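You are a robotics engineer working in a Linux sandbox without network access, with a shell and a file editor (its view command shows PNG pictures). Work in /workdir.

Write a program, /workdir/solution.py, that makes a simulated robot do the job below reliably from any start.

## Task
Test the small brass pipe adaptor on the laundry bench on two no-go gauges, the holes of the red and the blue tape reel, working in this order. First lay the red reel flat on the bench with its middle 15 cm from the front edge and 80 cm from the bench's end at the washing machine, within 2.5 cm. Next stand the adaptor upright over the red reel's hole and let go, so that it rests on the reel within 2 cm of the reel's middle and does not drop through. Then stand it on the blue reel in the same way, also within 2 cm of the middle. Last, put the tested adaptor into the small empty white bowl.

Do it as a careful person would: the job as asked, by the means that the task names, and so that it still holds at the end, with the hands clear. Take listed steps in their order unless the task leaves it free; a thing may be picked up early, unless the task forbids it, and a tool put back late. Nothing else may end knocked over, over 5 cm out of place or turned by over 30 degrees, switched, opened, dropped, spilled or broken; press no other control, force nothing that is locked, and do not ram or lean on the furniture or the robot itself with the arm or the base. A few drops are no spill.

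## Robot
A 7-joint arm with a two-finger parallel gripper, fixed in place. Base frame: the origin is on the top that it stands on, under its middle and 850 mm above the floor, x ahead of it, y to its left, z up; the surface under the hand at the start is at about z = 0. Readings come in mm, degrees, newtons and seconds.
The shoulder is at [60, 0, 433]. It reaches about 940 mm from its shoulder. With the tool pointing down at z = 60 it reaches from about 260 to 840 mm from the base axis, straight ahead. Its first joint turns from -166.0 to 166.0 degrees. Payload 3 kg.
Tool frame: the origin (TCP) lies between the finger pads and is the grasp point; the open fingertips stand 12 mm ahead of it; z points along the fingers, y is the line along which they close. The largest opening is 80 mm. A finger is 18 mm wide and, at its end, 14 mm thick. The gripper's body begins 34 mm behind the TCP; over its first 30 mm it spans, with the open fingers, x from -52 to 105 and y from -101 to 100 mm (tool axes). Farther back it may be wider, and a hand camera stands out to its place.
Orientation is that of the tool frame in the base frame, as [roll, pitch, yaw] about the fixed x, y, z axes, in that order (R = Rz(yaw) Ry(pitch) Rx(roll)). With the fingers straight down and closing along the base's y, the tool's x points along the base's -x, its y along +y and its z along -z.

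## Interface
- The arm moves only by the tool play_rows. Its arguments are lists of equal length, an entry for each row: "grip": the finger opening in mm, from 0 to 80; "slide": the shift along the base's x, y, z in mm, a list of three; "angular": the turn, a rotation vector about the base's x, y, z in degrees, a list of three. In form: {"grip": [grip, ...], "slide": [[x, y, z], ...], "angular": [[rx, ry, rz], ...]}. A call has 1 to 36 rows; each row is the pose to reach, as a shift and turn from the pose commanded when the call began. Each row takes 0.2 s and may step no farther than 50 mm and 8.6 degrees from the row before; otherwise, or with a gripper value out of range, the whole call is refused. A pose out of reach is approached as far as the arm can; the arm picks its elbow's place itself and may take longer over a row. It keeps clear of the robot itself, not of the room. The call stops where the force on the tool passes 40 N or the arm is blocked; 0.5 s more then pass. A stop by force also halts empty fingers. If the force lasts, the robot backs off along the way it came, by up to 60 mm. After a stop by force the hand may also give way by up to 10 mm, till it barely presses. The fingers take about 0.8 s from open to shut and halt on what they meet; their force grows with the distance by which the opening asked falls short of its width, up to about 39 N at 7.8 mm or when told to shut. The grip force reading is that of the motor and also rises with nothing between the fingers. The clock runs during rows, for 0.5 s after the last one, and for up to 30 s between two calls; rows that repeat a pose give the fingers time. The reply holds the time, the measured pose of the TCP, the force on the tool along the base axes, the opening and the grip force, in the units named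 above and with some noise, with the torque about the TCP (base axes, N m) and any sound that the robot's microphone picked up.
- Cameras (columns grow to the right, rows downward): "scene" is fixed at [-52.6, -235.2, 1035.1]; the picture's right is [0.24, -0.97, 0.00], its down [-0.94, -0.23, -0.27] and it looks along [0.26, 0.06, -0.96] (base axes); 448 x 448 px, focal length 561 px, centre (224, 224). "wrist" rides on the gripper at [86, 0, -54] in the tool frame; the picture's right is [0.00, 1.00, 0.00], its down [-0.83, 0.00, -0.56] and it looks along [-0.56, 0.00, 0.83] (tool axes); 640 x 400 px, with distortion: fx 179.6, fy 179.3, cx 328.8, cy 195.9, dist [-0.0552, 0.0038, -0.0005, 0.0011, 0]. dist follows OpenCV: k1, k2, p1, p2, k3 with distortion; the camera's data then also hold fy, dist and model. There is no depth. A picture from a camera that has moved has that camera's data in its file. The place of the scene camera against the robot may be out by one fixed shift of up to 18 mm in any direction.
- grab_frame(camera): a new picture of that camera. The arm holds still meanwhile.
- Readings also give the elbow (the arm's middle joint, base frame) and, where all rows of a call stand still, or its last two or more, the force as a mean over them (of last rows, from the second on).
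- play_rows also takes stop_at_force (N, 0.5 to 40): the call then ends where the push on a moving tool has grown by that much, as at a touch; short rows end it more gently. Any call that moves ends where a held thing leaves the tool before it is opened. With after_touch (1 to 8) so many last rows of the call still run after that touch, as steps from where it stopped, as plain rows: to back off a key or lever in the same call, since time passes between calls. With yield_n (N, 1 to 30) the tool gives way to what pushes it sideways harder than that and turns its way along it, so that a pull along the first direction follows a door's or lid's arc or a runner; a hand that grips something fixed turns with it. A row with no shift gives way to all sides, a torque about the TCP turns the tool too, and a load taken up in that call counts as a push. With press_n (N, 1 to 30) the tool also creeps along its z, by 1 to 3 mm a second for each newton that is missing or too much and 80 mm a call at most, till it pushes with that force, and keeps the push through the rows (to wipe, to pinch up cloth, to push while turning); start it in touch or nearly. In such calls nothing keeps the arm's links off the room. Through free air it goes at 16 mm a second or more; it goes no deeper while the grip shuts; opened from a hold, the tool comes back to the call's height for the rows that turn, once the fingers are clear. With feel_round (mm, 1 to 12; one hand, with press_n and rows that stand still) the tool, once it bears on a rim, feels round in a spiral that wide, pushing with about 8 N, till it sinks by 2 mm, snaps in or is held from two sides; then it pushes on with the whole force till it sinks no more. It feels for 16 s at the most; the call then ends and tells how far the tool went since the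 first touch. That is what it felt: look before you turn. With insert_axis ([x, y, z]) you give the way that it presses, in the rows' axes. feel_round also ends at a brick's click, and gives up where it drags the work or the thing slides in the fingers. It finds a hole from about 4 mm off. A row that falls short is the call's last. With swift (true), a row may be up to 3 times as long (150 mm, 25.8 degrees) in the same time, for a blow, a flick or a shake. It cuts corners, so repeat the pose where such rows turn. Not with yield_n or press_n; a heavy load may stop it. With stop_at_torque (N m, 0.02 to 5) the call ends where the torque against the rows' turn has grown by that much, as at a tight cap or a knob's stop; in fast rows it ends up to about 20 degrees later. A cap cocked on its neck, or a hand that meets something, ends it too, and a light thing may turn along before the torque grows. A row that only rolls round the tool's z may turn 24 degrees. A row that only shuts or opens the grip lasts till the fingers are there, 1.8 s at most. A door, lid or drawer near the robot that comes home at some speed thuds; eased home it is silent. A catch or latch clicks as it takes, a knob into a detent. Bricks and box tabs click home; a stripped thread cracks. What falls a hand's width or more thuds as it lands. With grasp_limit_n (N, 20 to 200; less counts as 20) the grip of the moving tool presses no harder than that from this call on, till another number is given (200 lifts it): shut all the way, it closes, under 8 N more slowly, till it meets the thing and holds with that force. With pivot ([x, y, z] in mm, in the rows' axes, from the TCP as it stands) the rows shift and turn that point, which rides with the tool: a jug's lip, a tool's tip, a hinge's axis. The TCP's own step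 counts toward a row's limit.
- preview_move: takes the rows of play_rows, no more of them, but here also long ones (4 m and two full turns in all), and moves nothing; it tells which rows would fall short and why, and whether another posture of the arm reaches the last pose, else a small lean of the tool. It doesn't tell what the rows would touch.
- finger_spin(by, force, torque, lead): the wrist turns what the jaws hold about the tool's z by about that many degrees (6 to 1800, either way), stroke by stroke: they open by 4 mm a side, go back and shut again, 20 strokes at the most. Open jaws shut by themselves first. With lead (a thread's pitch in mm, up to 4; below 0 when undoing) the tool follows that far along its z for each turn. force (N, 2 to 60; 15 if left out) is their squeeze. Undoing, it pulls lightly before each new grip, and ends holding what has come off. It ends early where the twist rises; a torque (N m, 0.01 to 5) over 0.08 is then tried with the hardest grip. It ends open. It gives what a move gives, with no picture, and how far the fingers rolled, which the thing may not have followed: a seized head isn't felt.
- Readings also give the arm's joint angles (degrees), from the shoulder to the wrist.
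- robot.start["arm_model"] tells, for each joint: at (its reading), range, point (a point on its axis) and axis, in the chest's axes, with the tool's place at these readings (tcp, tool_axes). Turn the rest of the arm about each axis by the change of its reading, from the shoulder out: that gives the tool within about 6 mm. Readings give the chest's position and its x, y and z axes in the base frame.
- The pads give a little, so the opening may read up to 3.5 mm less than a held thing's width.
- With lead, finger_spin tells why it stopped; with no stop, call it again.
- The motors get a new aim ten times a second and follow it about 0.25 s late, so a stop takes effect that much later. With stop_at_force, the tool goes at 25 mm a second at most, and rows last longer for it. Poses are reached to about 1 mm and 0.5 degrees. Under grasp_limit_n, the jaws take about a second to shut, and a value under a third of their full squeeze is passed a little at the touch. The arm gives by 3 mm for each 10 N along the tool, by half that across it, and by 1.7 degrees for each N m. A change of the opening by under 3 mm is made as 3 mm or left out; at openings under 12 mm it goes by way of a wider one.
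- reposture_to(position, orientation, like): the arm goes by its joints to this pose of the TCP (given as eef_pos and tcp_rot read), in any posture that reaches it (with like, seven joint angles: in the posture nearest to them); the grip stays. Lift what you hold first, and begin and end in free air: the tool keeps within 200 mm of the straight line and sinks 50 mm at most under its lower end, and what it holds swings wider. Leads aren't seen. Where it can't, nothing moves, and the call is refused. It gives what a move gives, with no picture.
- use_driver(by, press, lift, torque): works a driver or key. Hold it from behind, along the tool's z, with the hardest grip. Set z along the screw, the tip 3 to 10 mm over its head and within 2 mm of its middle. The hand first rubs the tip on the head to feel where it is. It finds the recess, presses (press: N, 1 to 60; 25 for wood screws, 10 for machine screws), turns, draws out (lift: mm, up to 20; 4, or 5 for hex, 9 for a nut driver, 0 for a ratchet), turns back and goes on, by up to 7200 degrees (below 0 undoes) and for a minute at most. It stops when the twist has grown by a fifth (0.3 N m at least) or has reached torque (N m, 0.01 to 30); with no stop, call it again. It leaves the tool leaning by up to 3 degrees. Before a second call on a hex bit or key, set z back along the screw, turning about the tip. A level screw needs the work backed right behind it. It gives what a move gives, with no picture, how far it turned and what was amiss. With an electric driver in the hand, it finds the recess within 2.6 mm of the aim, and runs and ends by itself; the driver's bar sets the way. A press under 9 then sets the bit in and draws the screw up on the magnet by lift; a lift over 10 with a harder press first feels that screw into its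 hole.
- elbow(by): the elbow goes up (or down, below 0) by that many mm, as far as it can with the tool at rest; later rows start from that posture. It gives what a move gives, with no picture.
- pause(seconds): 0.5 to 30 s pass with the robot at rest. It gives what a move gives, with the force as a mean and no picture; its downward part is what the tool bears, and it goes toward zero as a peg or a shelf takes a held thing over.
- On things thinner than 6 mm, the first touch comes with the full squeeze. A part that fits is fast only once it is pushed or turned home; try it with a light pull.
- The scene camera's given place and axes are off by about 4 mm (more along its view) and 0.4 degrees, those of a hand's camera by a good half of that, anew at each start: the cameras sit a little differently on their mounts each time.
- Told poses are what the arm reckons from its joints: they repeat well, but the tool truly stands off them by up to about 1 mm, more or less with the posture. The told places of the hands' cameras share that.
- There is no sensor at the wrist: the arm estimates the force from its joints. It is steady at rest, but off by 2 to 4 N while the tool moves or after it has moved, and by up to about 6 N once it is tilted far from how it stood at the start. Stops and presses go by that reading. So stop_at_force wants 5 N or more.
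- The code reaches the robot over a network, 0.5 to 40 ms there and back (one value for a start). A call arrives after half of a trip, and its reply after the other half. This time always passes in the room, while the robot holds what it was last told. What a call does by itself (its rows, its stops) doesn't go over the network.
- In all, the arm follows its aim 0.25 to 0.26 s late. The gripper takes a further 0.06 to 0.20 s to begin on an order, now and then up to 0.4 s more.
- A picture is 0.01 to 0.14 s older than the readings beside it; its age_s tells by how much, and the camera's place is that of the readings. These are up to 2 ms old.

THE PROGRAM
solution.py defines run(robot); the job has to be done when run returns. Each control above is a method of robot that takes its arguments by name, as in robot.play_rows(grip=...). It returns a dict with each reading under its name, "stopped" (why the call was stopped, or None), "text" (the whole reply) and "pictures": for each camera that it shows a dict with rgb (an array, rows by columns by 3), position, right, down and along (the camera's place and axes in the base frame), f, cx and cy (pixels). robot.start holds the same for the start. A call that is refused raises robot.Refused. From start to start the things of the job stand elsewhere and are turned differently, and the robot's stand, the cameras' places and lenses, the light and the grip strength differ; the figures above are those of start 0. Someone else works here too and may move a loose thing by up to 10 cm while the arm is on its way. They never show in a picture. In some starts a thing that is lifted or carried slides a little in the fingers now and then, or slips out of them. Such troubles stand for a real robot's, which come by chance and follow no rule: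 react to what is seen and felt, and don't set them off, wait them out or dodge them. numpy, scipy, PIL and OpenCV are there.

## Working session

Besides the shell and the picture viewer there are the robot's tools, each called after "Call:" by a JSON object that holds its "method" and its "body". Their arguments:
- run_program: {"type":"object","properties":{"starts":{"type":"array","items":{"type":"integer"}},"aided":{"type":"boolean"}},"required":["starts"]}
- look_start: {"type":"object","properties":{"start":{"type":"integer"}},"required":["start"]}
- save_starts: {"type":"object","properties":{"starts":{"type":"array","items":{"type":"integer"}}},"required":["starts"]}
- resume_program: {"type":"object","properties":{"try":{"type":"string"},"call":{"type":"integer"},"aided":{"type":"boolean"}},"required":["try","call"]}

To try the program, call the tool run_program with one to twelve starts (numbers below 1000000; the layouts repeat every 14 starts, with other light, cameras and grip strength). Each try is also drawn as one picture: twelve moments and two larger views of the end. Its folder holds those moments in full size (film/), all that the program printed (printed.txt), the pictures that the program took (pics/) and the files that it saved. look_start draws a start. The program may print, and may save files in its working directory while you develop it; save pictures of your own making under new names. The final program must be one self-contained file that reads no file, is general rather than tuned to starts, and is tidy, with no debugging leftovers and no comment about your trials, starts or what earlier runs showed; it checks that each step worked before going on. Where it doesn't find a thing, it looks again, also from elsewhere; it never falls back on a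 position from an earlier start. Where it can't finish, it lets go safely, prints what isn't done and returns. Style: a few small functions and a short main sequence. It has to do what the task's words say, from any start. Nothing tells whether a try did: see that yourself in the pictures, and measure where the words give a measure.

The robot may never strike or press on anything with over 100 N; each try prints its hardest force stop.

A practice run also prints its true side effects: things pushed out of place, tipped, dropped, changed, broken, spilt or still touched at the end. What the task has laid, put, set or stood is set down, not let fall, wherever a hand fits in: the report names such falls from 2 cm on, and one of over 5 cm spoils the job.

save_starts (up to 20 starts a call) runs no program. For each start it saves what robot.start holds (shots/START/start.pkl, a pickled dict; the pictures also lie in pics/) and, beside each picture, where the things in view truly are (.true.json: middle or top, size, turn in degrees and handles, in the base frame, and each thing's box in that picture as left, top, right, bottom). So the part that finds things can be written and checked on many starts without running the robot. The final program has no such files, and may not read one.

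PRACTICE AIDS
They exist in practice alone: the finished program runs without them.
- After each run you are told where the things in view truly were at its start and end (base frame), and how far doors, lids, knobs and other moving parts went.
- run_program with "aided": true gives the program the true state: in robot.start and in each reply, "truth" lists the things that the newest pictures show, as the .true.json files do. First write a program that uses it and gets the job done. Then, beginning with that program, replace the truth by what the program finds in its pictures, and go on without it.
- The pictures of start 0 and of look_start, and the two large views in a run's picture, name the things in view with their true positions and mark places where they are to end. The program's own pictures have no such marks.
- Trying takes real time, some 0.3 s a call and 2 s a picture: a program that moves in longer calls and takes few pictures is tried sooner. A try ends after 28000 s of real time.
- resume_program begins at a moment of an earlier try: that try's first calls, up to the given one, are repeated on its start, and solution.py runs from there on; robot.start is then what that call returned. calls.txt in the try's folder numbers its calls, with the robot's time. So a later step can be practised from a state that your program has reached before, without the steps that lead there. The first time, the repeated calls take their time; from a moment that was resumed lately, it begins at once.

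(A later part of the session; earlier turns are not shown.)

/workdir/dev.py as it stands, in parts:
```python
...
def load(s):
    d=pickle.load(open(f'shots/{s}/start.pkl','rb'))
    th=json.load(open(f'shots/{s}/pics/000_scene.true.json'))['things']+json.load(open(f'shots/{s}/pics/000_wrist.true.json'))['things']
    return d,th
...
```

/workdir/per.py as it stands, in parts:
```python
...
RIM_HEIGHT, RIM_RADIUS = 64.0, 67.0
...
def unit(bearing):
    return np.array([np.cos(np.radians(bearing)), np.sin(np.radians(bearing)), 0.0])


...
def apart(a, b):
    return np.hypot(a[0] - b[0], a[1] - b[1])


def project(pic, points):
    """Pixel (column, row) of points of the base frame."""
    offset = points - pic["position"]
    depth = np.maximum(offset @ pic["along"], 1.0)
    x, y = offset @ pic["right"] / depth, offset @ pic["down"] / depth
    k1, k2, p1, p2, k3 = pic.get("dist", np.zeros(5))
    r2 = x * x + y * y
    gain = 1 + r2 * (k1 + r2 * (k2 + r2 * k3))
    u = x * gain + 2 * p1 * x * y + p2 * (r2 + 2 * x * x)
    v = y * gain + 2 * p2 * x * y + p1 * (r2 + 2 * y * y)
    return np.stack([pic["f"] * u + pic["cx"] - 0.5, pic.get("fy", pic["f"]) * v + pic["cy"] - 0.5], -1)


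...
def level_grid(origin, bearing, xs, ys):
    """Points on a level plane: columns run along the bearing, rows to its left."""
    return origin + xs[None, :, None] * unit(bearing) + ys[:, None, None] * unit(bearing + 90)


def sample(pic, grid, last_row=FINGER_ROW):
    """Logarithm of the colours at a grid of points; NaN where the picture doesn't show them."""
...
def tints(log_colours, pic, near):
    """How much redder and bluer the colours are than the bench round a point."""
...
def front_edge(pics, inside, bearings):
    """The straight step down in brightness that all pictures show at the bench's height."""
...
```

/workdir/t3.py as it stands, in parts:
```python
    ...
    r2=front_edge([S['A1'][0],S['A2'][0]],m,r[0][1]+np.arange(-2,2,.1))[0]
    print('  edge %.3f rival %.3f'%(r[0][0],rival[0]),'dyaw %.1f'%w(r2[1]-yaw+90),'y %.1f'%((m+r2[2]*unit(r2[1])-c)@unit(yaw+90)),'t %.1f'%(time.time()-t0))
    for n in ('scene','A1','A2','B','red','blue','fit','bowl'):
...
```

View /workdir/pics/a.png

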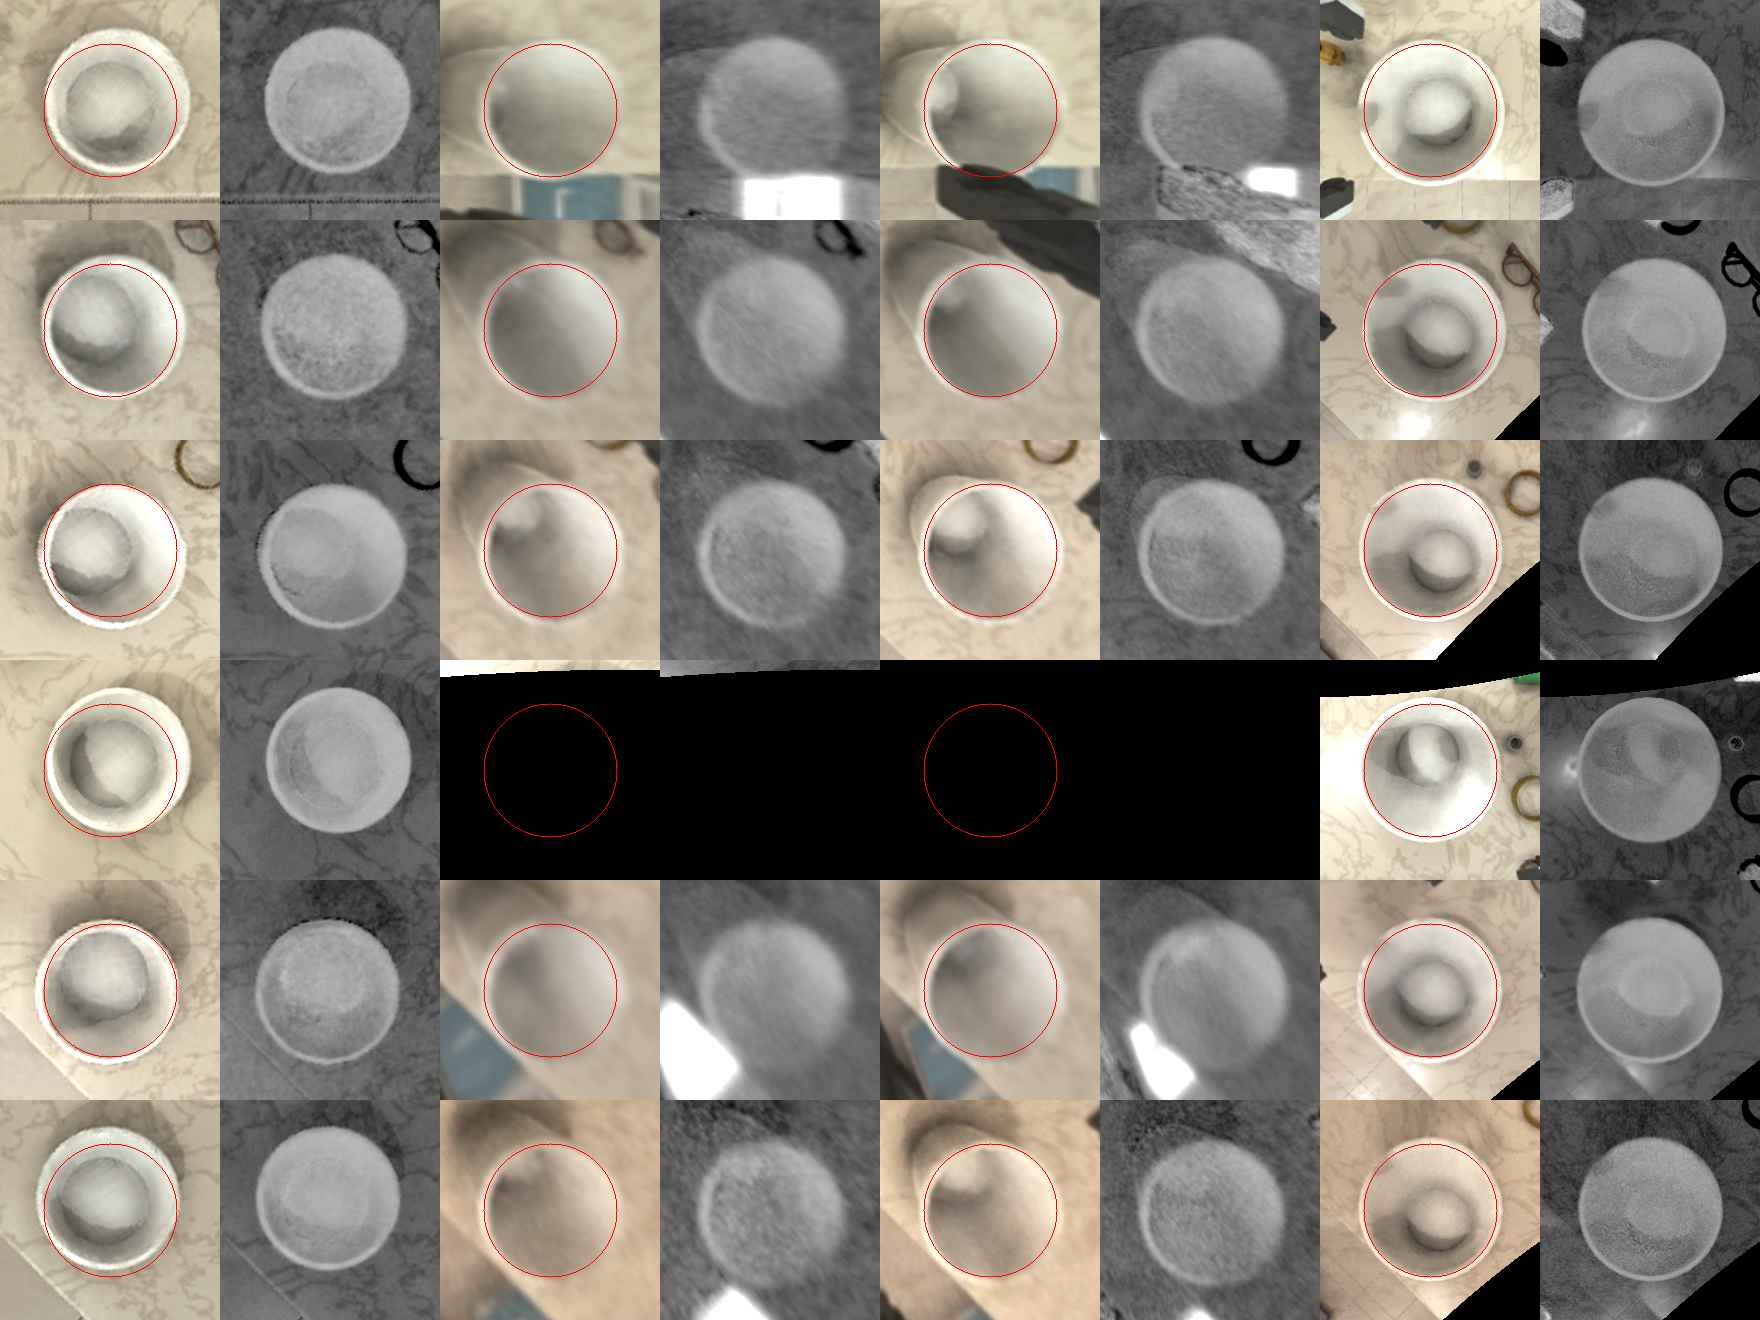

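```bash
cd /workdir && cat > t4.py <<'E'
from per import *
from dev import grid as G, load
import pickle,glob,time
np.set_printoptions(precision=2,suppress=True,linewidth=220)
RIM_RADIUS=72
def spot_bowl(pic, near, radius):
    span = np.arange(-radius - 80, radius + 81, 2.0)
    grid = level_grid(np.r_[near[:2], RIM_HEIGHT], 0, span, span)
    red, blue = tints(sample(pic, grid, 320), pic, near)
    slope = np.nan_to_num(np.gradient(cv2.GaussianBlur(blue - red, (0, 0), 1.5)))
    slope /= np.hypot(*slope) + 0.005
    y, x = np.mgrid[-80:81:2.0, -80:81:2.0]
    r = np.hypot(x, y) + 1e-6
    ring = np.exp(-((r - RIM_RADIUS) / 2.5) ** 2)
    score = -sum(cv2.filter2D(s, -1, ring * d / r / ring.sum()) for s, d in zip(slope, (y, x)))[40:-40, 40:-40]
    row, column = np.unravel_index(score.argmax(), score.shape)
    rest=score.copy();rest[max(0,row-15):row+15,max(0,column-15):column+15]=0
    return grid[row + 40, column + 40], score.max(), rest.max()
g=lambda T,n:[np.array(t['centre'],float) for t in T if n in t['name']]
for f in sorted(glob.glob('runs/009*/S.pkl')):
    S={n:(p,T) for n,p,T in pickle.load(open(f,'rb'))}
    m=np.mean(g(S['scene'][1],'reel')[:2],0);o=''
    for n in ('scene','start','A1','A2','B','fit','bowl'):
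        p,T=S[n];b=(g(T,'small bowl') or g(S['scene'][1],'small bowl'))[0]
        t0=time.time();r=spot_bowl(p,m,600)
        o+=' | %s %.0f %.2f %.2f'%(n,apart(r[0],b),r[1],r[2])
    print(o,time.time()-t0)
for s in range(40):
    d,T=load(s);m=np.mean(g(T,'reel')[:2],0);r=spot_bowl(d['pictures']['scene'],m,600);b=g(T,'small bowl')
    print(s,b and round(apart(r[0],b[0])),'%.2f %.2f'%r[1:],end=' | ')
E
python3 t4.py
```

```text
 | scene 12 0.84 0.63 | start 658 0.53 0.51 | A1 359 0.59 0.47 | A2 4 0.49 0.48 | B 1048 0.59 0.52 | fit 311 0.34 0.32 | bowl 5 0.75 0.29 0.08476686477661133
 | scene 4 0.82 0.54 | start 2 0.50 0.45 | A1 2 0.68 0.43 | A2 2 0.73 0.34 | B 986 0.49 0.39 | fit 547 0.40 0.35 | bowl 3 0.79 0.34 0.09025788307189941
 | scene 9 0.82 0.46 | start 5 0.77 0.41 | A1 5 0.73 0.44 | A2 3 0.78 0.38 | B 873 0.48 0.42 | fit 639 0.38 0.35 | bowl 1 0.69 0.40 0.07427287101745605
 | scene 12 0.85 0.36 | start 2 0.80 0.49 | A1 495 0.47 0.44 | A2 775 0.45 0.45 | B 908 0.62 0.51 | fit 311 0.35 0.35 | bowl 4 0.62 0.43 0.09174537658691406
 | scene 4 0.79 0.40 | start 1 0.51 0.48 | A1 351 0.48 0.43 | A2 5 0.44 0.39 | B 1026 0.53 0.41 | fit 628 0.34 0.31 | bowl 2 0.75 0.41 0.0890648365020752
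 | scene 12 0.84 0.53 | start 7 0.68 0.42 | A1 3 0.69 0.38 | A2 3 0.76 0.36 | B 925 0.45 0.42 | fit 555 0.32 0.32 | bowl 2 0.80 0.32 0.06832075119018555
0 5 0.76 0.59 | 1 5 0.81 0.49 | 2 8 0.82 0.37 | 3 3 0.83 0.52 | 4 11 0.84 0.46 | 5 8 0.86 0.40 | 6 2 0.73 0.41 | 7 5 0.85 0.38 | 8 10 0.85 0.47 | 9 4 0.79 0.45 | 10 10 0.72 0.45 | 11 12 0.82 0.30 | 12 4 0.85 0.42 | 13 10 0.83 0.38 | 14 2 0.82 0.44 | 15 12 0.84 0.63 | 16 8 0.84 0.44 | 17 4 0.82 0.54 | 18 2 0.85 0.40 | 19 4 0.84 0.43 | 20 9 0.82 0.46 | 21 7 0.83 0.44 | 22 12 0.85 0.36 | 23 6 0.81 0.45 | 24 4 0.79 0.40 | 25 4 0.84 0.40 | 26 12 0.84 0.53 | 27 10 0.84 0.47 | 28 12 0.71 0.48 | 29 19 0.76 0.45 | 30 10 0.83 0.36 | 31 6 0.84 0.46 | 32 8 0.82 0.47 | 33 9 0.83 0.49 | 34 7 0.84 0.42 | 35 9 0.82 0.48 | 36 4 0.85 0.47 | 37 11 0.82 0.34 | 38 6 0.82 0.52 | 39 9 0.83 0.48 | 
```

```bash
cd /workdir && cat > t5.py <<'E'
from per import *
from dev import grid as G, load
import pickle,glob,time
np.set_printoptions(precision=2,suppress=True,linewidth=220)
g=lambda T,n:[np.array(t['centre'],float) for t in T if n in t['name']]
ims=[]
for f in sorted(glob.glob('runs/009*/S.pkl')):
    S={n:(p,T) for n,p,T in pickle.load(open(f,'rb'))}
    T=S['scene'][1];b=[t for t in T if t['name']=='laundry bench'][0];c=np.array(b['top']);yaw=b['yaw']
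    p=S['B'][0]
    xs=np.arange(400,1000,2.);ys=np.arange(-370,300,2.)
    im=sample(p,level_grid(c*[1,1,0],yaw,xs,ys),320)
    a=np.nan_to_num(np.exp(im)*1.4).clip(0,255).astype('u1');a[::10,int((775-400)/2)]=(255,0,0);ims.append(cv2.resize(a[::-1],None,fx=2,fy=2))
    k=(ys>-30)&(ys<20);j=(xs>740)&(xs<830)
    print(np.nanmean(im[k][:,j,1],0)[::2])
    r,bl=tints(im,p,c*[1,1,0]+150*unit(yaw)-200*unit(yaw+90));print('   ',np.nanmean((bl-r)[k][:,j],0)[::2])
print(xs[j][::2])
G(ims,3,'pics/a.png')
E
python3 t5.py
```

```text
[5.1  5.1  5.09 5.09 5.08 5.07 5.03 4.7  4.4  4.16 4.21 4.39 4.68 4.95 5.12 5.24 5.28 5.3  5.3  5.29 5.29 5.25]
    [0.08 0.08 0.07 0.07 0.07 0.08 0.09 0.06 0.04 0.04 0.06 0.11 0.14 0.16 0.17 0.18 0.19 0.19 0.19 0.19 0.19 0.19]
[4.64 4.68 4.71 4.72 4.71 4.63 4.51 4.29 4.05 4.01 4.01 4.3  4.58 4.74 4.89 4.93 4.96 4.96 4.95 4.95 4.95 4.95]
    [0.07 0.06 0.06 0.05 0.05 0.05 0.05 0.05 0.05 0.08 0.11 0.14 0.17 0.18 0.18 0.19 0.19 0.19 0.19 0.19 0.19 0.19]
[4.15 4.17 4.23 4.3  4.36 4.43 4.48 4.44 4.38 4.28 4.25 4.25 4.42 4.6  4.8  4.97 5.07 5.13 5.16 5.17 5.17 5.17]
    [0.03 0.03 0.03 0.04 0.06 0.08 0.11 0.11 0.12 0.11 0.12 0.13 0.15 0.17 0.17 0.18 0.18 0.19 0.19 0.19 0.18 0.18]
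[5.11 5.11 5.11 5.11 5.11 5.07 5.   4.84 4.64 4.51 4.4  4.57 4.8  4.99 5.18 5.25 5.3  5.3  5.29 5.29 5.29 5.28]
    [0.04 0.04 0.03 0.04 0.04 0.05 0.05 0.05 0.06 0.08 0.1  0.12 0.15 0.16 0.17 0.18 0.18 0.18 0.18 0.18 0.18 0.18]
[4.81 4.86 4.9  4.93 4.95 4.94 4.91 4.79 4.64 4.44 4.23 4.29 4.37 4.6  4.81 4.96 5.08 5.13 5.17 5.17 5.17 5.17]
    [0.08 0.07 0.07 0.07 0.07 0.07 0.07 0.06 0.06 0.05 0.05 0.08 0.11 0.15 0.17 0.18 0.19 0.19 0.19 0.19 0.19 0.19]
[4.13 4.17 4.21 4.26 4.31 4.34 4.33 4.28 4.21 4.15 4.22 4.32 4.5  4.66 4.79 4.89 4.97 5.01 5.04 5.04 5.03 5.02]
    [0.05 0.06 0.07 0.09 0.11 0.12 0.13 0.13 0.12 0.12 0.14 0.16 0.18 0.19 0.2  0.2  0.21 0.21 0.21 0.21 0.21 0.21]
[742. 746. 750. 754. 758. 762. 766. 770. 774. 778. 782. 786. 790. 794. 798. 802. 806. 810. 814. 818. 822. 826.]
```

View /workdir/pics/a.png

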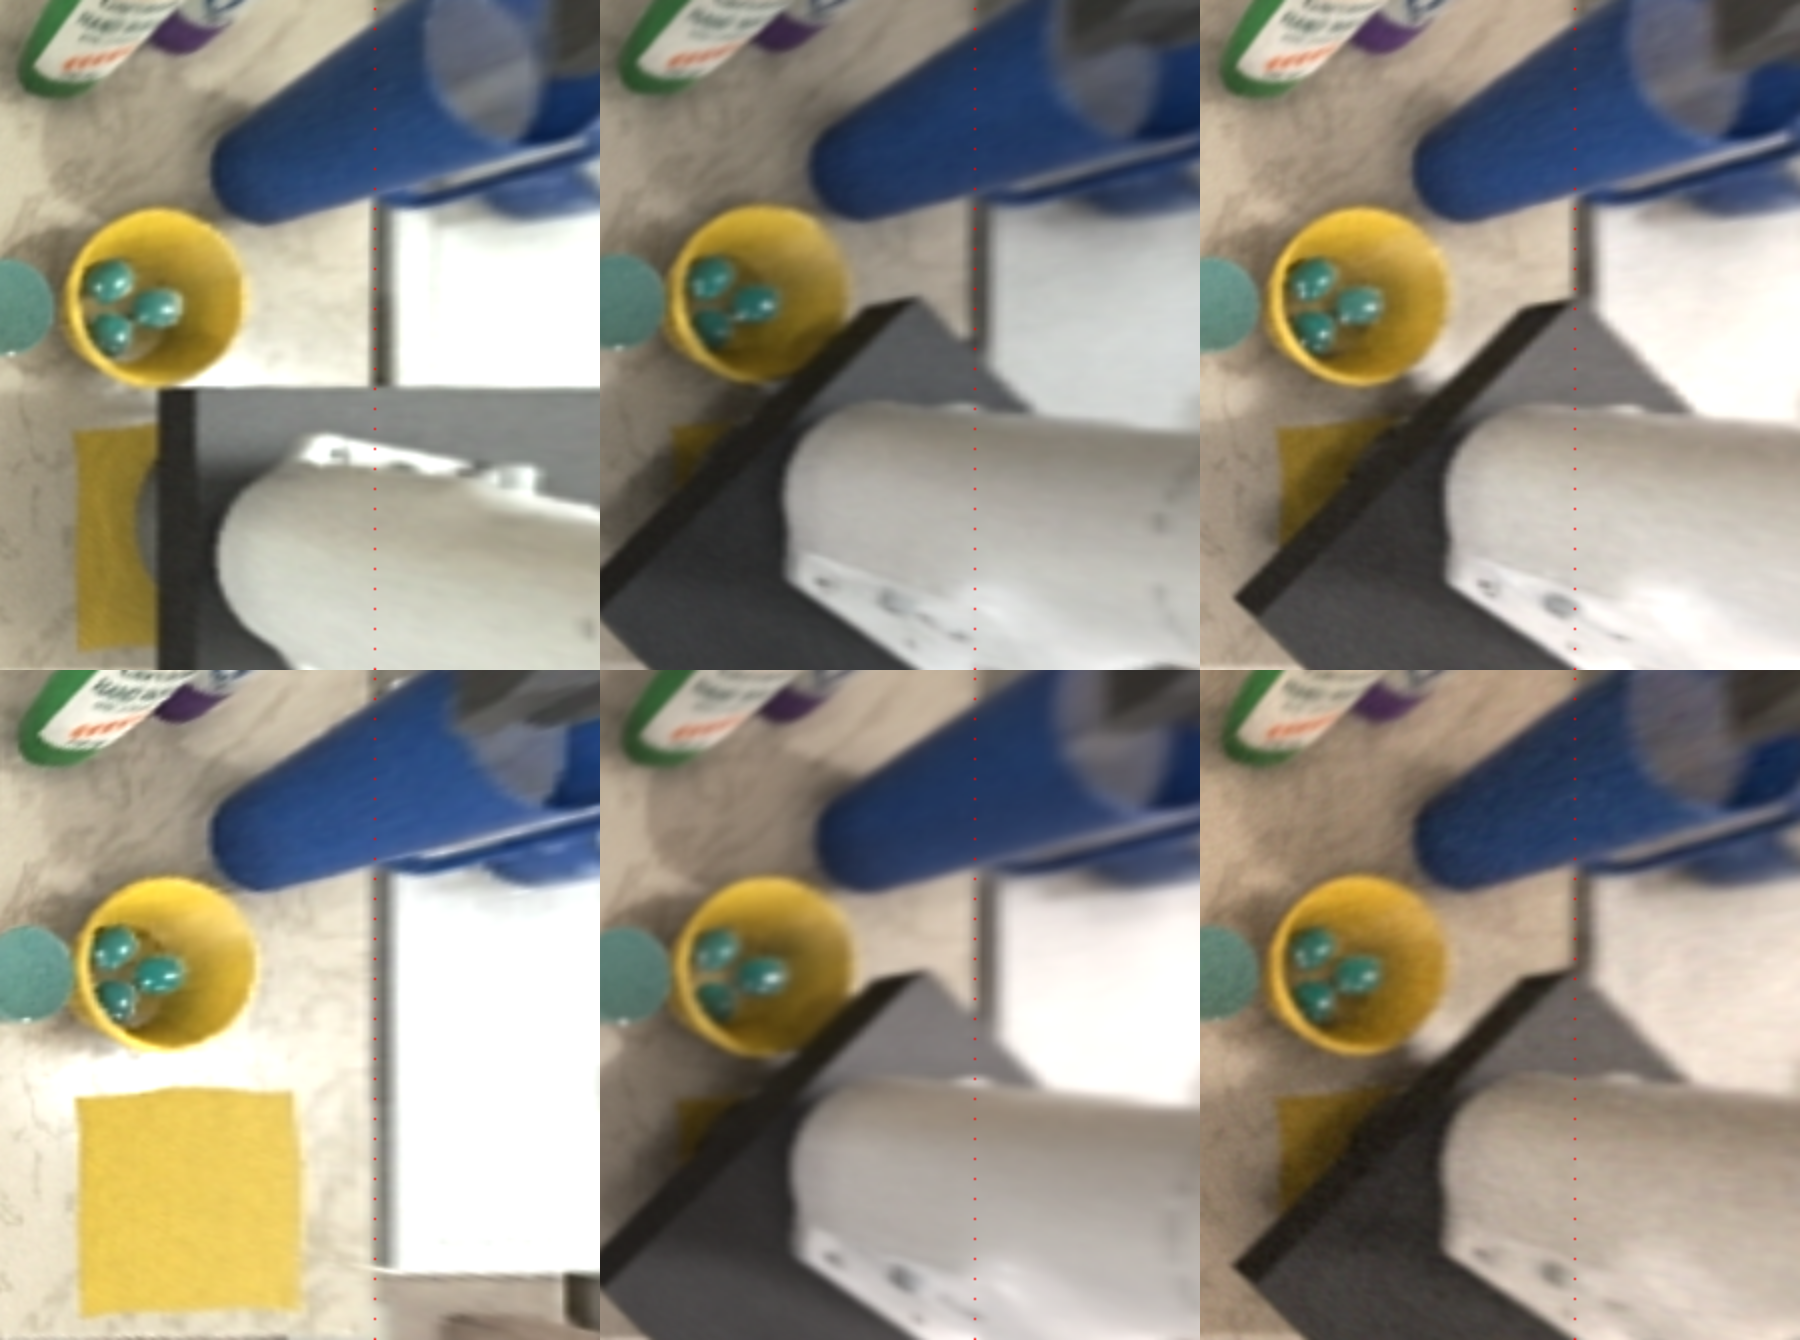

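```bash
cd /workdir && cat > t5.py <<'E'
from per import *
from dev import grid as G, load
import pickle,glob,time
np.set_printoptions(precision=2,suppress=True,linewidth=220)
g=lambda T,n:[np.array(t['centre'],float) for t in T if n in t['name']]
w=lambda a:(a+180)%360-180
ims=[]
for f in sorted(glob.glob('runs/009*/S.pkl')):
    S={n:(p,T) for n,p,T in pickle.load(open(f,'rb'))}
    T=S['scene'][1];b=[t for t in T if t['name']=='laundry bench'][0];c=np.array(b['top']);yaw=b['yaw']
    m=np.mean(g(T,'reel')[:2],0)
    r=front_edge([S['A1'][0],S['A2'][0]],m,np.arange(0,360,1.5))
    out=[]
    for x in r:
        if all(abs(w(x[1]-o[1]))>8 for o in out): out.append(x)
    print([('%.3f'%x[0],round(w(x[1]-yaw+90)),round(x[2])) for x in out[:4]])
    for n in ('scene','A1','A2'):
        xs=np.arange(-500,600,2.);ys=np.arange(-560,-60,2.)
        im=sample(S[n][0],level_grid(c*[1,1,0],yaw,xs,ys))
        a=np.nan_to_num(np.exp(im)*1.3).clip(0,255).astype('u1');ims.append(a[::-1])
G(ims,3,'pics/a.png')
E
python3 t5.py
```

```text
[('0.035', 0, 161), ('0.026', 177, 265), ('0.023', -99, 303), ('0.021', -165, 263)]
[('0.038', 0, 159), ('0.027', 178, 271), ('0.025', -106, 325), ('0.024', -165, 263)]
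[('0.038', 0, 157), ('0.026', 178, 263), ('0.024', -104, 329), ('0.022', -88, 255)]
[('0.037', 0, 197), ('0.033', -178, 95), ('0.025', 171, 101), ('0.020', -168, 63)]
[('0.028', 0, 165), ('0.026', 178, 267), ('0.023', -105, 317), ('0.022', -166, 253)]
[('0.040', 0, 141), ('0.029', -180, 289), ('0.026', -105, 345), ('0.023', -166, 277)]
```

View /workdir/pics/a.png

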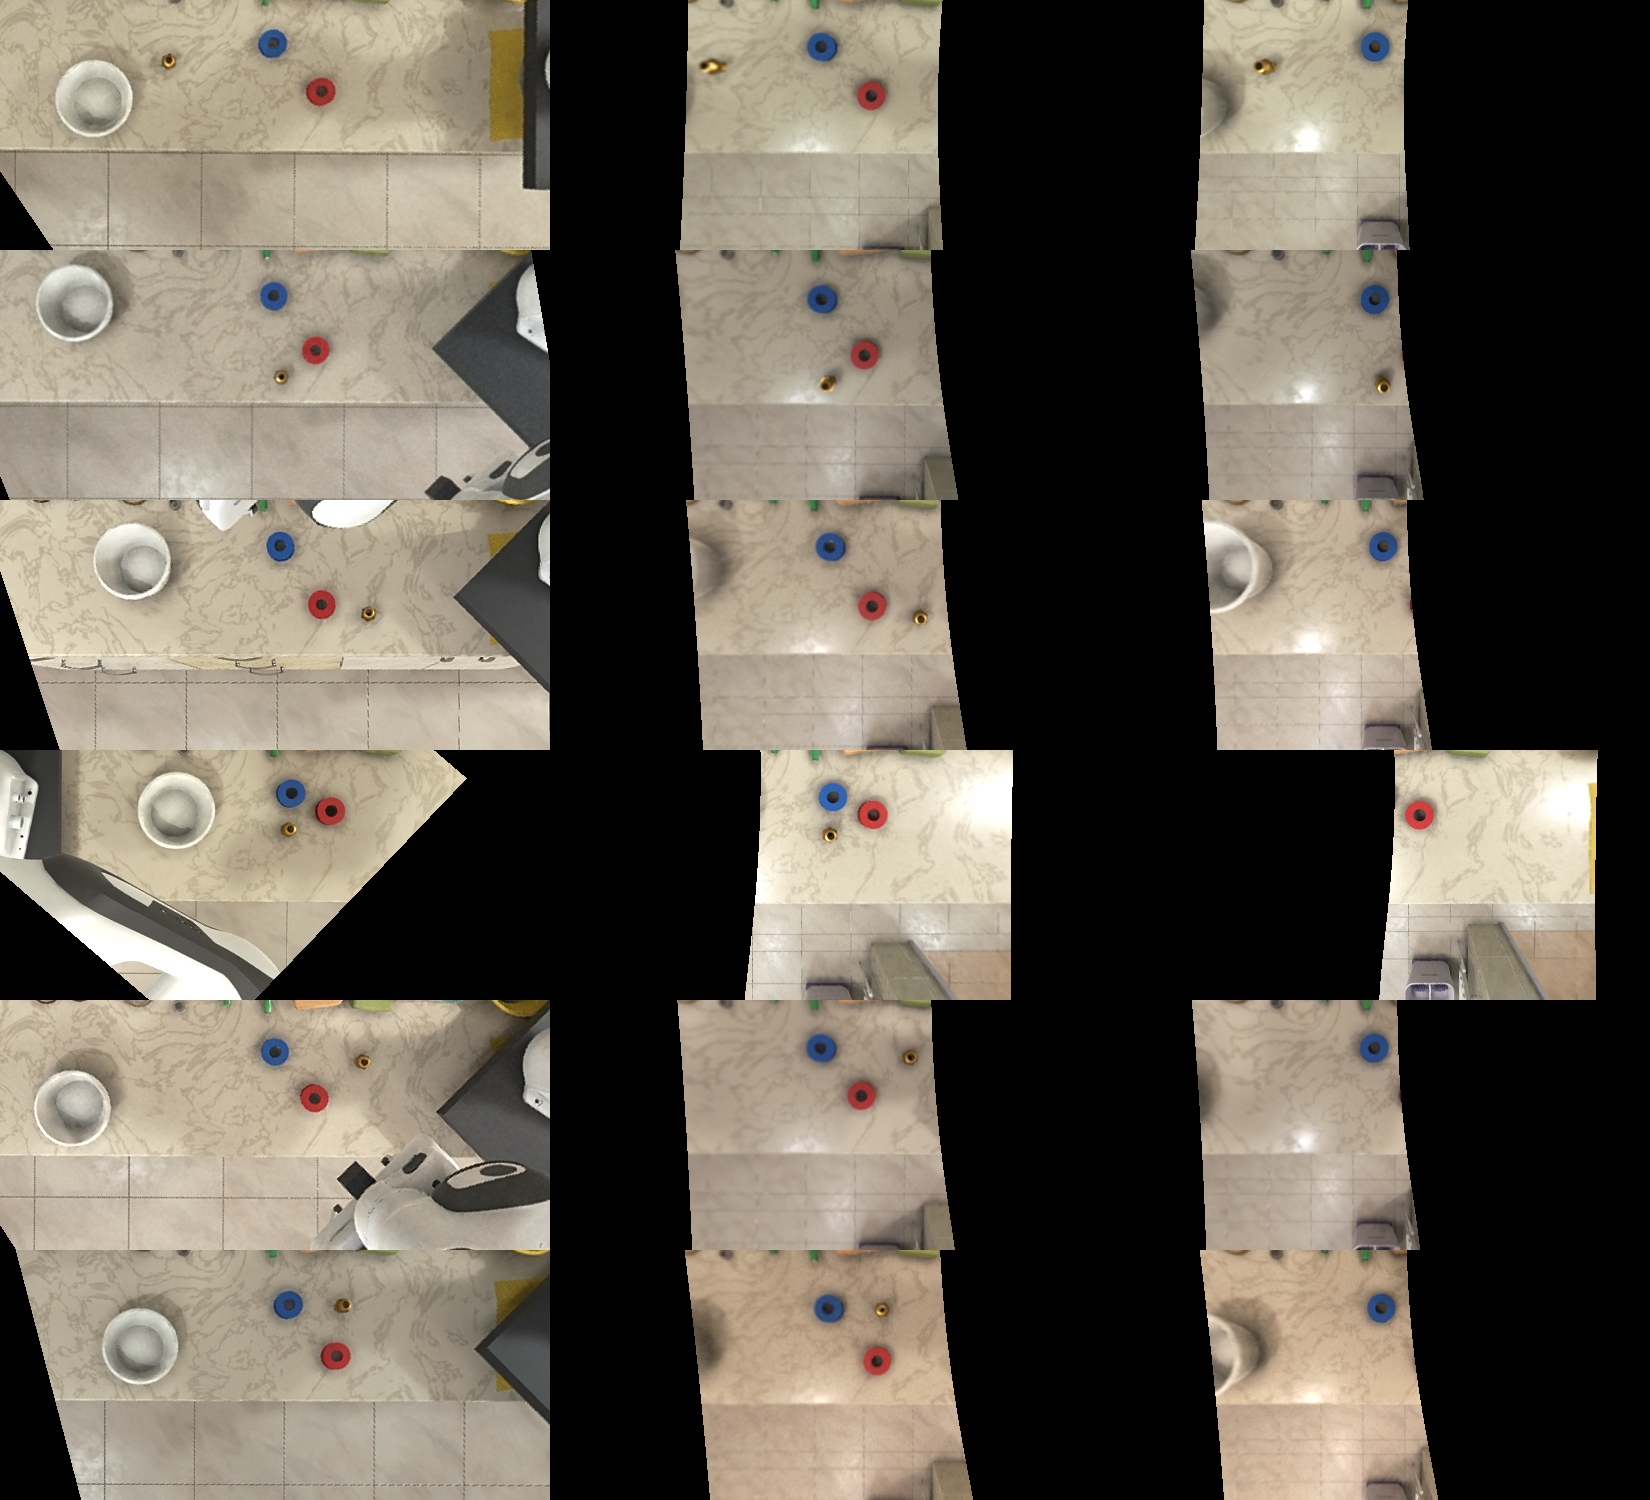

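```bash
cd /workdir && cat > t5.py <<'E'
from per import *
from dev import grid as G, load
import pickle,glob,time,warnings
warnings.simplefilter('ignore')
np.set_printoptions(precision=3,suppress=True,linewidth=220)
g=lambda T,n:[np.array(t['centre'],float) for t in T if n in t['name']]
w=lambda a:(a+180)%360-180
ims=[]
for f in sorted(glob.glob('runs/009*/S.pkl')):
    S={n:(p,T) for n,p,T in pickle.load(open(f,'rb'))}
    T=S['scene'][1];b=[t for t in T if t['name']=='laundry bench'][0];c=np.array(b['top']);yaw=b['yaw']
    o=[]
    for n in ('scene','A1','A2','B'):
        xs=np.arange(-500,600,2.);ys=np.arange(-560,-60,2.)
        im=sample(S[n][0],level_grid(c*[1,1,0],yaw,xs,ys))
        d=np.nanmean(im[(ys>-362)&(ys<-350)],0)-np.nanmean(im[(ys>-392)&(ys<-380)],0)
        q=np.stack([d[:,1],d[:,1]-d[:,0],d[:,1]-d[:,2]],1)
        o.append(np.nanmedian(q,0))
        y=2*im[...,1]-im[...,0]-im[...,2];y-=np.nanmedian(y)
        if n!='B':ims.append(np.repeat(np.nan_to_num(y*1500+128).clip(0,255).astype('u1')[::-1,:,None],3,2))
    print(*o)
G(ims,3,'pics/a.png')
E
python3 t5.py
```

```text
[0.143 0.014 0.021] [0.151 0.012 0.019] [0.116 0.011 0.019] [ 0.01  -0.003  0.037]
[0.116 0.008 0.022] [0.126 0.016 0.02 ] [0.156 0.019 0.019] [ 0.003 -0.     0.03 ]
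[-0.015 -0.01   0.021] [0.138 0.01  0.025] [0.146 0.011 0.025] [0.025 0.001 0.038]
[0.112 0.001 0.026] [0.129 0.003 0.027] [0.117 0.003 0.035] [0.13  0.002 0.033]
[0.068 0.001 0.029] [0.143 0.016 0.021] [0.143 0.017 0.023] [ 0.003 -0.     0.026]
[0.095 0.006 0.032] [0.133 0.016 0.022] [0.145 0.016 0.022] [0.024 0.003 0.038]
```

View /workdir/pics/a.png

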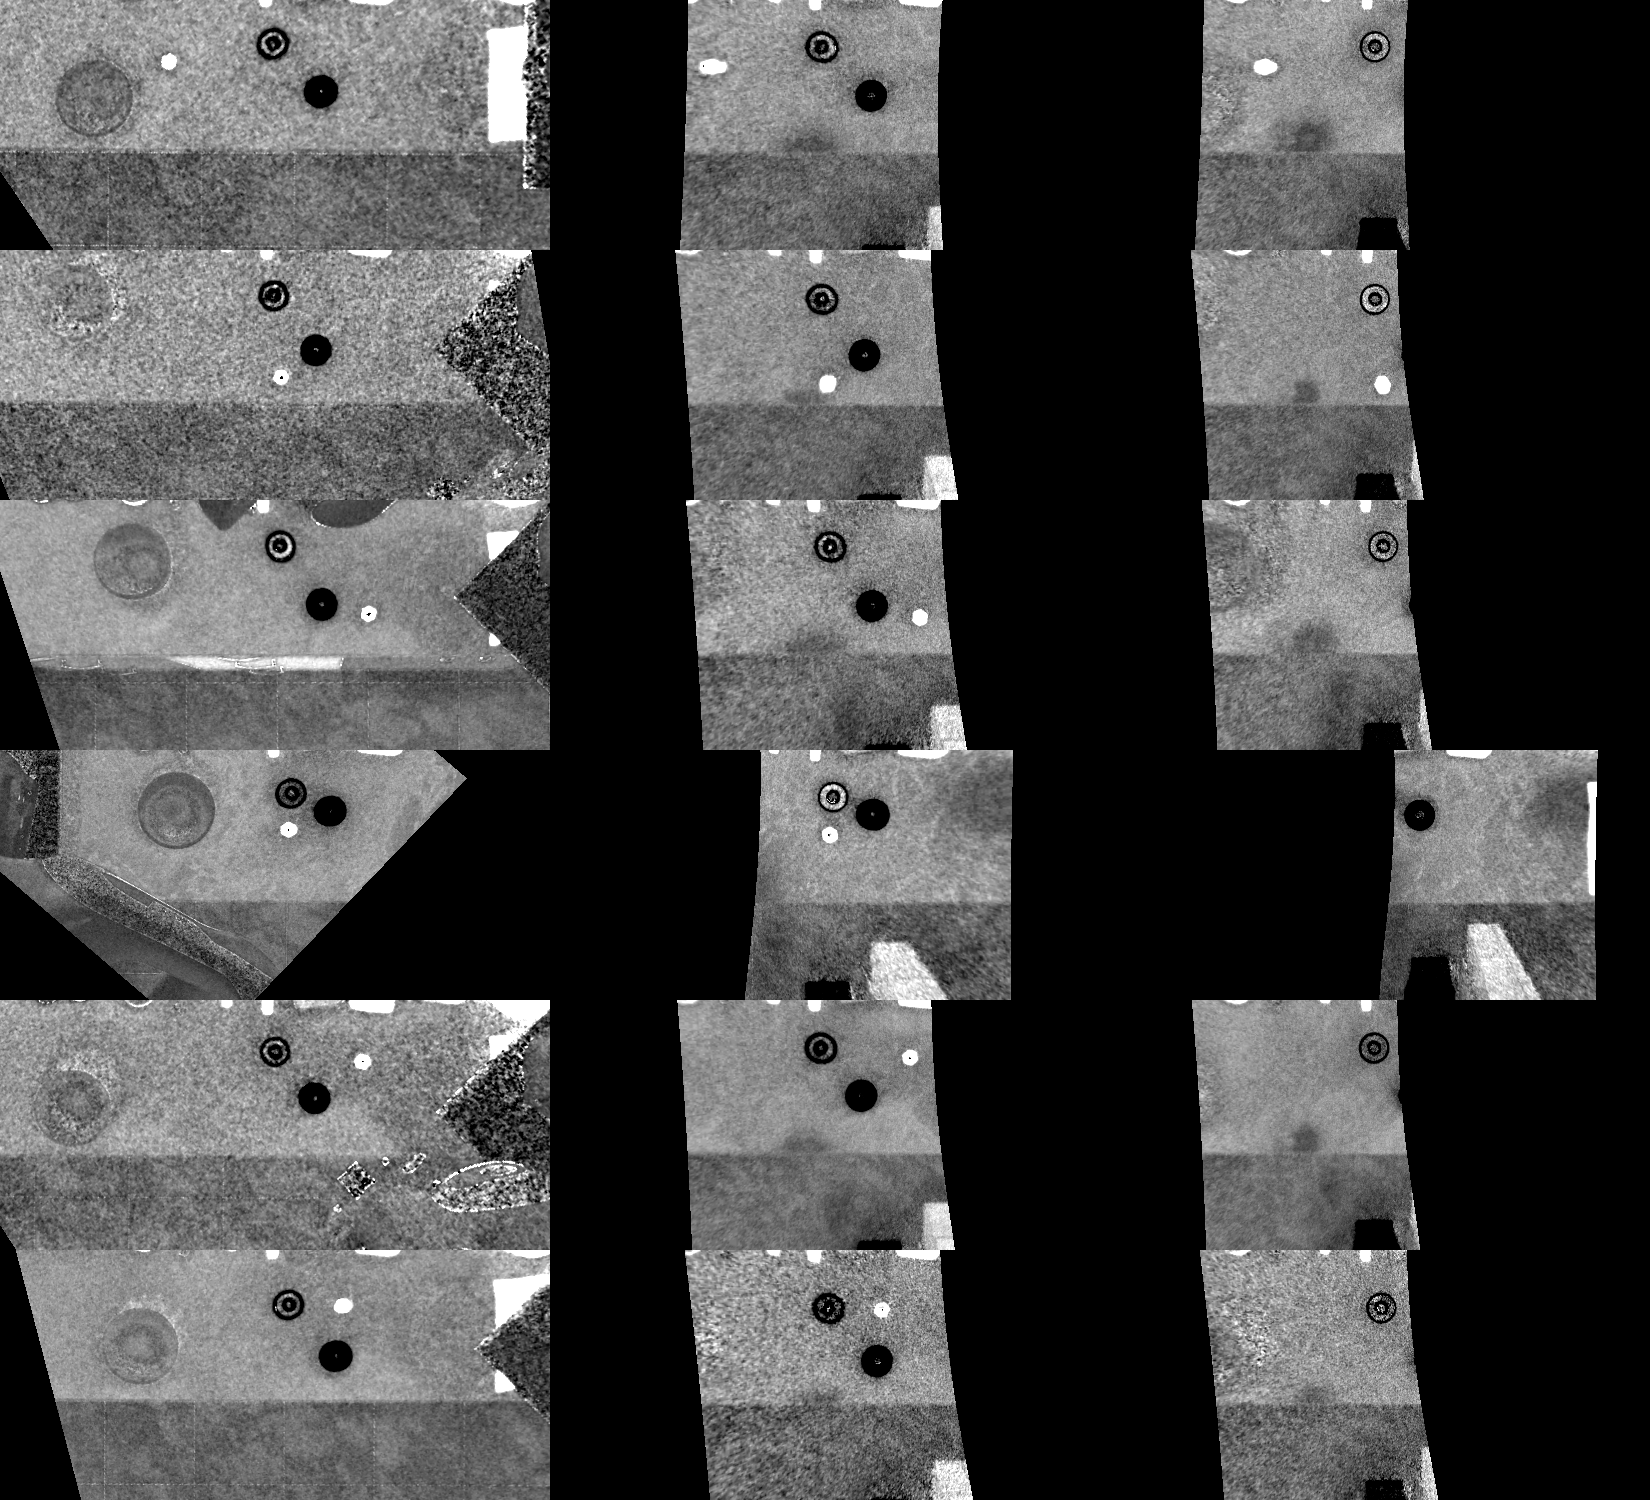

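```bash
cd /workdir && cat > t5.py <<'E'
from per import *
from dev import grid as G, load
import pickle,glob,time,warnings
np.set_printoptions(precision=3,suppress=True,linewidth=220)
g=lambda T,n:[np.array(t['centre'],float) for t in T if n in t['name']]
w=lambda a:(a+180)%360-180
def step_along_rows(values, width):
    kernel = np.r_[np.ones(width), 0, -np.ones(width)][None] / width
    return cv2.filter2D(values, -1, kernel, borderType=cv2.BORDER_REPLICATE)
def edge_scores(pic, grid):
    colours = sample(pic, grid)
    dimming = step_along_rows(colours[..., 1], 3)
    greying = step_along_rows(cv2.blur(colours @ np.float32([-1, 2, -1]),(1,1)), 5)
    votes = (np.clip(dimming / 0.08, -1, 1) + np.clip(greying / 0.03, -1, 1)) * (np.abs(dimming) < 0.4) * (np.abs(greying) < 0.1)
    return np.nansum(votes, 0) / (np.isfinite(votes).sum(0) + 15)
def front_edge(pics, inside, bearings):
    outward, along = np.arange(10, 400, 2.0), np.arange(-450, 451, 5.0)
    best = []
    for bearing in bearings:
        grid = level_grid(inside * [1, 1, 0], bearing, outward, along)
        score = np.mean([edge_scores(pic, grid) for pic in pics], 0)
        best.append((score.max(), bearing, outward[score.argmax()]))
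    return sorted(best)[::-1]
def washer_end(pic, on_edge, bearing):
    along, inward = np.arange(0, 1300, 2.0), np.arange(0, 600, 4.0)
    colours = sample(pic, level_grid(on_edge, bearing, along, inward), 320)
    red, blue = tints(colours, pic, pic["position"])
    light, white = colours[..., 1], blue - red
    before, gap, after = np.s_[:, :-24], np.s_[:, 10:-14], np.s_[:, 24:]
    depth = np.minimum(light[before], light[after] - 0.1) - light[gap]
    fits = (np.abs(white[before]) < 0.13) & (white[after] > white[before] + 0.05) & (white[after] < 0.35) & (depth > 0.15)
    score = np.where(fits, depth, 0).sum(0)
    k=score.argmax();rest=score.copy();rest[max(0,k-15):k+15]=0
    return along[k + 10], fits[:,k].sum()*4, score.max(), rest.max()
for f in sorted(glob.glob('runs/009*/S.pkl')):
    S={n:(p,T) for n,p,T in pickle.load(open(f,'rb'))}
    T=S['scene'][1];b=[t for t in T if t['name']=='laundry bench'][0];c=np.array(b['top']);yaw=b['yaw']
    m=np.mean(g(T,'reel')[:2],0);t0=time.time()
    P=[S['A1'][0],S['A2'][0]]
    r=front_edge(P,m,np.arange(0,360,2))
    out=[]
    for x in r:
        if all(abs(w(x[1]-o[1]))>8 for o in out): out.append(x)
    print([('%.3f'%x[0],round(w(x[1]-yaw+90)),round(x[2])) for x in out[:4]],time.time()-t0)
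    for Q in (P,P+[S['B'][0]]):
        r2=front_edge(Q,m,r[0][1]+np.arange(-2,2,.1))[0];e=(m+r2[2]*unit(r2[1]))*[1,1,0]
        print('  %.2f'%r2[0],'dyaw %.1f'%w(r2[1]-yaw+90),'y %.1f'%((e-c)@unit(yaw+90)))
    for s in (90,-90):
        x=washer_end(S['B'][0],e,r2[1]+s);print('  end',x,(e+(x[0]-806)*unit(r2[1]+90)-150*unit(r2[1])-c)@np.array([unit(yaw),unit(yaw+90)]).T)
E
python3 t5.py
```

```text
[('1.197', 0, 162), ('0.632', -180, 272), ('0.453', -98, 294), ('0.447', 162, 208)] 1.3920259475708008
  1.21 dyaw 0.2 y -368.5
  1.04 dyaw -0.1 y -370.5
  end (np.float64(686.0), np.int64(172), np.float32(41.433704), np.float32(14.829063)) [ -27.524 -220.291]
  end (np.float64(20.0), np.int64(0), np.float32(0.0), np.float32(0.0)) [-693.523 -219.128]
[('1.337', -1, 160), ('0.648', 179, 270), ('0.429', -107, 328), ('0.421', -133, 256)] 1.3472568988800049
  1.37 dyaw -0.4 y -371.9
  1.01 dyaw 0.4 y -369.9
  end (np.float64(694.0), np.int64(124), np.float32(21.36483), np.float32(11.81436)) [ -26.042 -220.682]
  end (np.float64(20.0), np.int64(0), np.float32(0.0), np.float32(0.0)) [-700.025 -225.387]
[('1.128', -1, 158), ('0.692', 179, 270), ('0.511', -125, 194), ('0.462', -165, 354)] 1.0839648246765137
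  1.24 dyaw 0.1 y -371.2
  1.03 dyaw 0.2 y -371.2
  end (np.float64(678.0), np.int64(96), np.float32(19.119009), np.float32(14.670561)) [ -22.966 -221.639]
  end (np.float64(20.0), np.int64(0), np.float32(0.0), np.float32(0.0)) [-680.962 -223.936]
[('1.481', 0, 194), ('0.616', -180, 270), ('0.476', 168, 292), ('0.461', -168, 226)] 1.5044622421264648
  1.49 dyaw -0.1 y -368.0
  1.48 dyaw -0.1 y -368.0
  end (np.float64(680.0), np.int64(392), np.float32(63.182503), np.float32(14.068125)) [ -23.577 -217.78 ]
  end (np.float64(20.0), np.int64(0), np.float32(0.0), np.float32(0.0)) [-683.576 -216.628]
[('1.168', -1, 166), ('0.707', 179, 266), ('0.464', 123, 66), ('0.442', 161, 204)] 1.0812044143676758
  1.23 dyaw 0.3 y -369.8
  1.01 dyaw 0.0 y -369.8
  end (np.float64(700.0), np.int64(124), np.float32(20.68185), np.float32(18.099384)) [ -22.561 -219.768]
  end (np.float64(20.0), np.int64(0), np.float32(0.0), np.float32(0.0)) [-702.561 -219.768]
[('1.329', -1, 142), ('0.644', 179, 274), ('0.450', -123, 204), ('0.447', -91, 288)] 1.106652021408081
  1.44 dyaw 0.0 y -371.5
  1.11 dyaw 0.4 y -369.5
  end (np.float64(672.0), np.int64(92), np.float32(15.549063), np.float32(13.547764)) [ -25.526 -220.392]
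  end (np.float64(20.0), np.int64(0), np.float32(0.0), np.float32(0.0)) [-677.51  -224.944]
```

```bash
cd /workdir && python3 - <<'E'
import re
s=open('t5.py').read()
a=s.index('def washer_end');b=s.index('for f in sorted')
s=s[:a]+'''def washer_end(pic, on_edge, bearing):
    along, inward = np.arange(0, 1300, 2.0), np.arange(0, 600, 4.0)
    colours = sample(pic, level_grid(on_edge, bearing, along, inward), 320)
    red, blue = tints(colours, pic, pic["position"])
    light, white = colours[..., 1], blue - red

    def ahead(values, mm):
        return np.roll(values, -mm // 2, 1)

    depth = np.minimum(ahead(light, -20), ahead(light, 28) - 0.1) - light
    fits = depth > 0.15
    for mm in (-32, -20):
        fits &= np.abs(ahead(white, mm)) < 0.13
    for mm in (28, 50, 80):
        fits &= (ahead(light - ahead(light, -20 - mm), mm) > 0.05) & (np.abs(ahead(white, mm) - ahead(white, -20) - 0.16) < 0.12)
    score = np.where(fits, np.sqrt(np.abs(depth)), 0).sum(0)
    k=score.argmax();rest=score.copy();rest[max(0,k-15):k+15]=0
    return along[k], fits[:,k].sum()*4, score.max(), rest.max(), along[rest.argmax()], inward[fits[:,rest.argmax()]]
'''+s[b:]
s=s.replace("for s in (90,-90)","for s in (90,)").replace("for Q in (P,P+[S['B'][0]])","for Q in (P,)")
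open('t5.py','w').write(s)
E
python3 t5.py | grep end
```

```text
  end (np.float64(688.0), np.int64(140), np.float32(34.829197), np.float32(17.056435), np.float64(92.0), array([480., 484., 488., 516., 520., 524., 528., 532., 536., 540., 544., 548., 552., 556., 560., 564., 568., 572., 576., 580., 584., 588., 592., 596.])) [ -25.457 -218.912]
  end (np.float64(694.0), np.int64(96), np.float32(19.370857), np.float32(14.49974), np.float64(98.0), array([488., 492., 496., 500., 524., 528., 532., 536., 540., 544., 548., 552., 556., 560., 564., 568., 572., 576., 580., 584., 588., 592., 596.])) [ -26.14  -221.118]
  end (np.float64(84.0), np.int64(96), np.float32(16.65699), np.float32(14.992256), np.float64(682.0), array([372., 376., 380., 384., 388., 392., 396., 400., 404., 408., 412., 416., 420., 424., 428., 432., 436.])) [-616.98  -222.453]
  end (np.float64(680.0), np.int64(376), np.float32(75.30438), np.float32(17.079628), np.float64(86.0), array([480., 484., 488., 492., 496., 520., 524., 528., 532., 536., 540., 544., 548., 552., 556., 560., 564., 568., 572., 576., 580., 584., 588., 592., 596.])) [ -23.577 -217.78 ]
  end (np.float64(700.0), np.int64(100), np.float32(21.144304), np.float32(18.80057), np.float64(106.0), array([480., 484., 488., 516., 520., 524., 528., 532., 536., 540., 544., 548., 552., 556., 560., 564., 568., 572., 576., 580., 584., 588., 592., 596.])) [ -22.487 -220.323]
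  end (np.float64(78.0), np.int64(92), np.float32(15.096508), np.float32(13.776644), np.float64(672.0), array([372., 376., 380., 384., 388., 392., 396., 400., 404., 408., 412., 416., 420., 424., 428., 432., 436.])) [-619.459 -221.456]
```

```bash
cd /workdir && python3 - <<'E'
import re
s=open('t5.py').read()
a=s.index('def washer_end');b=s.index('for f in sorted')
s=s[:a]+'''def washer_end(pic, on_edge, bearing):
    along, inward = np.arange(0, 1400, 2.0), np.arange(0, 600, 4.0)
    colours = sample(pic, level_grid(on_edge, bearing, along, inward), 320)
    red, blue = tints(colours, pic, pic["position"])
    light, white = colours[..., 1], blue - red
    beige = np.hypot(red, blue) < 0.07

    def ahead(values, mm):
        return np.roll(values, -mm // 2, -1)

    depth = np.minimum(ahead(light, -20), ahead(light, 28) - 0.1) - light
    gap = (depth > 0.15) & (np.abs(ahead(white, -20)) < 0.13)
    for mm in (28, 50):
        gap &= (ahead(light, mm) > ahead(light, -20)) & (np.abs(ahead(white, mm) - ahead(white, -20) - 0.16) < 0.12)
    goes_on = np.mean([ahead(beige.mean(0), mm) for mm in range(30, 200, 10)], 0)
    score = np.where(gap, np.sqrt(np.abs(depth)), 0).sum(0) * (goes_on < 0.25)
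    k=score.argmax();rest=score.copy();rest[max(0,k-15):k+15]=0
    return along[k], gap[:,k].sum()*4, score.max(), rest.max(), along[rest.argmax()], goes_on[k], goes_on[45], goes_on[k-100]
'''+s[b:]
s=s.replace("print('  end',x,","print('  end',np.array(x),")
open('t5.py','w').write(s)
E
python3 t5.py | grep end
```

```text
  end [686.    160.     38.082   9.554 486.      0.128   0.732   0.222] [ -27.457 -218.919]
  end [694.    120.     24.162   2.043 516.      0.066   0.742   0.196] [ -26.14  -221.118]
  end [676.     84.     19.417   1.71  590.      0.076   0.736   0.227] [ -24.98 -221.42]
  end [680.    392.     78.508   2.674 884.      0.081   0.745   0.469] [ -23.577 -217.78 ]
  end [700.    116.     24.187   2.413 528.      0.08    0.714   0.224] [ -22.487 -220.323]
  end [670.     80.     16.744   1.759 558.      0.065   0.748   0.219] [ -27.459 -221.456]
```

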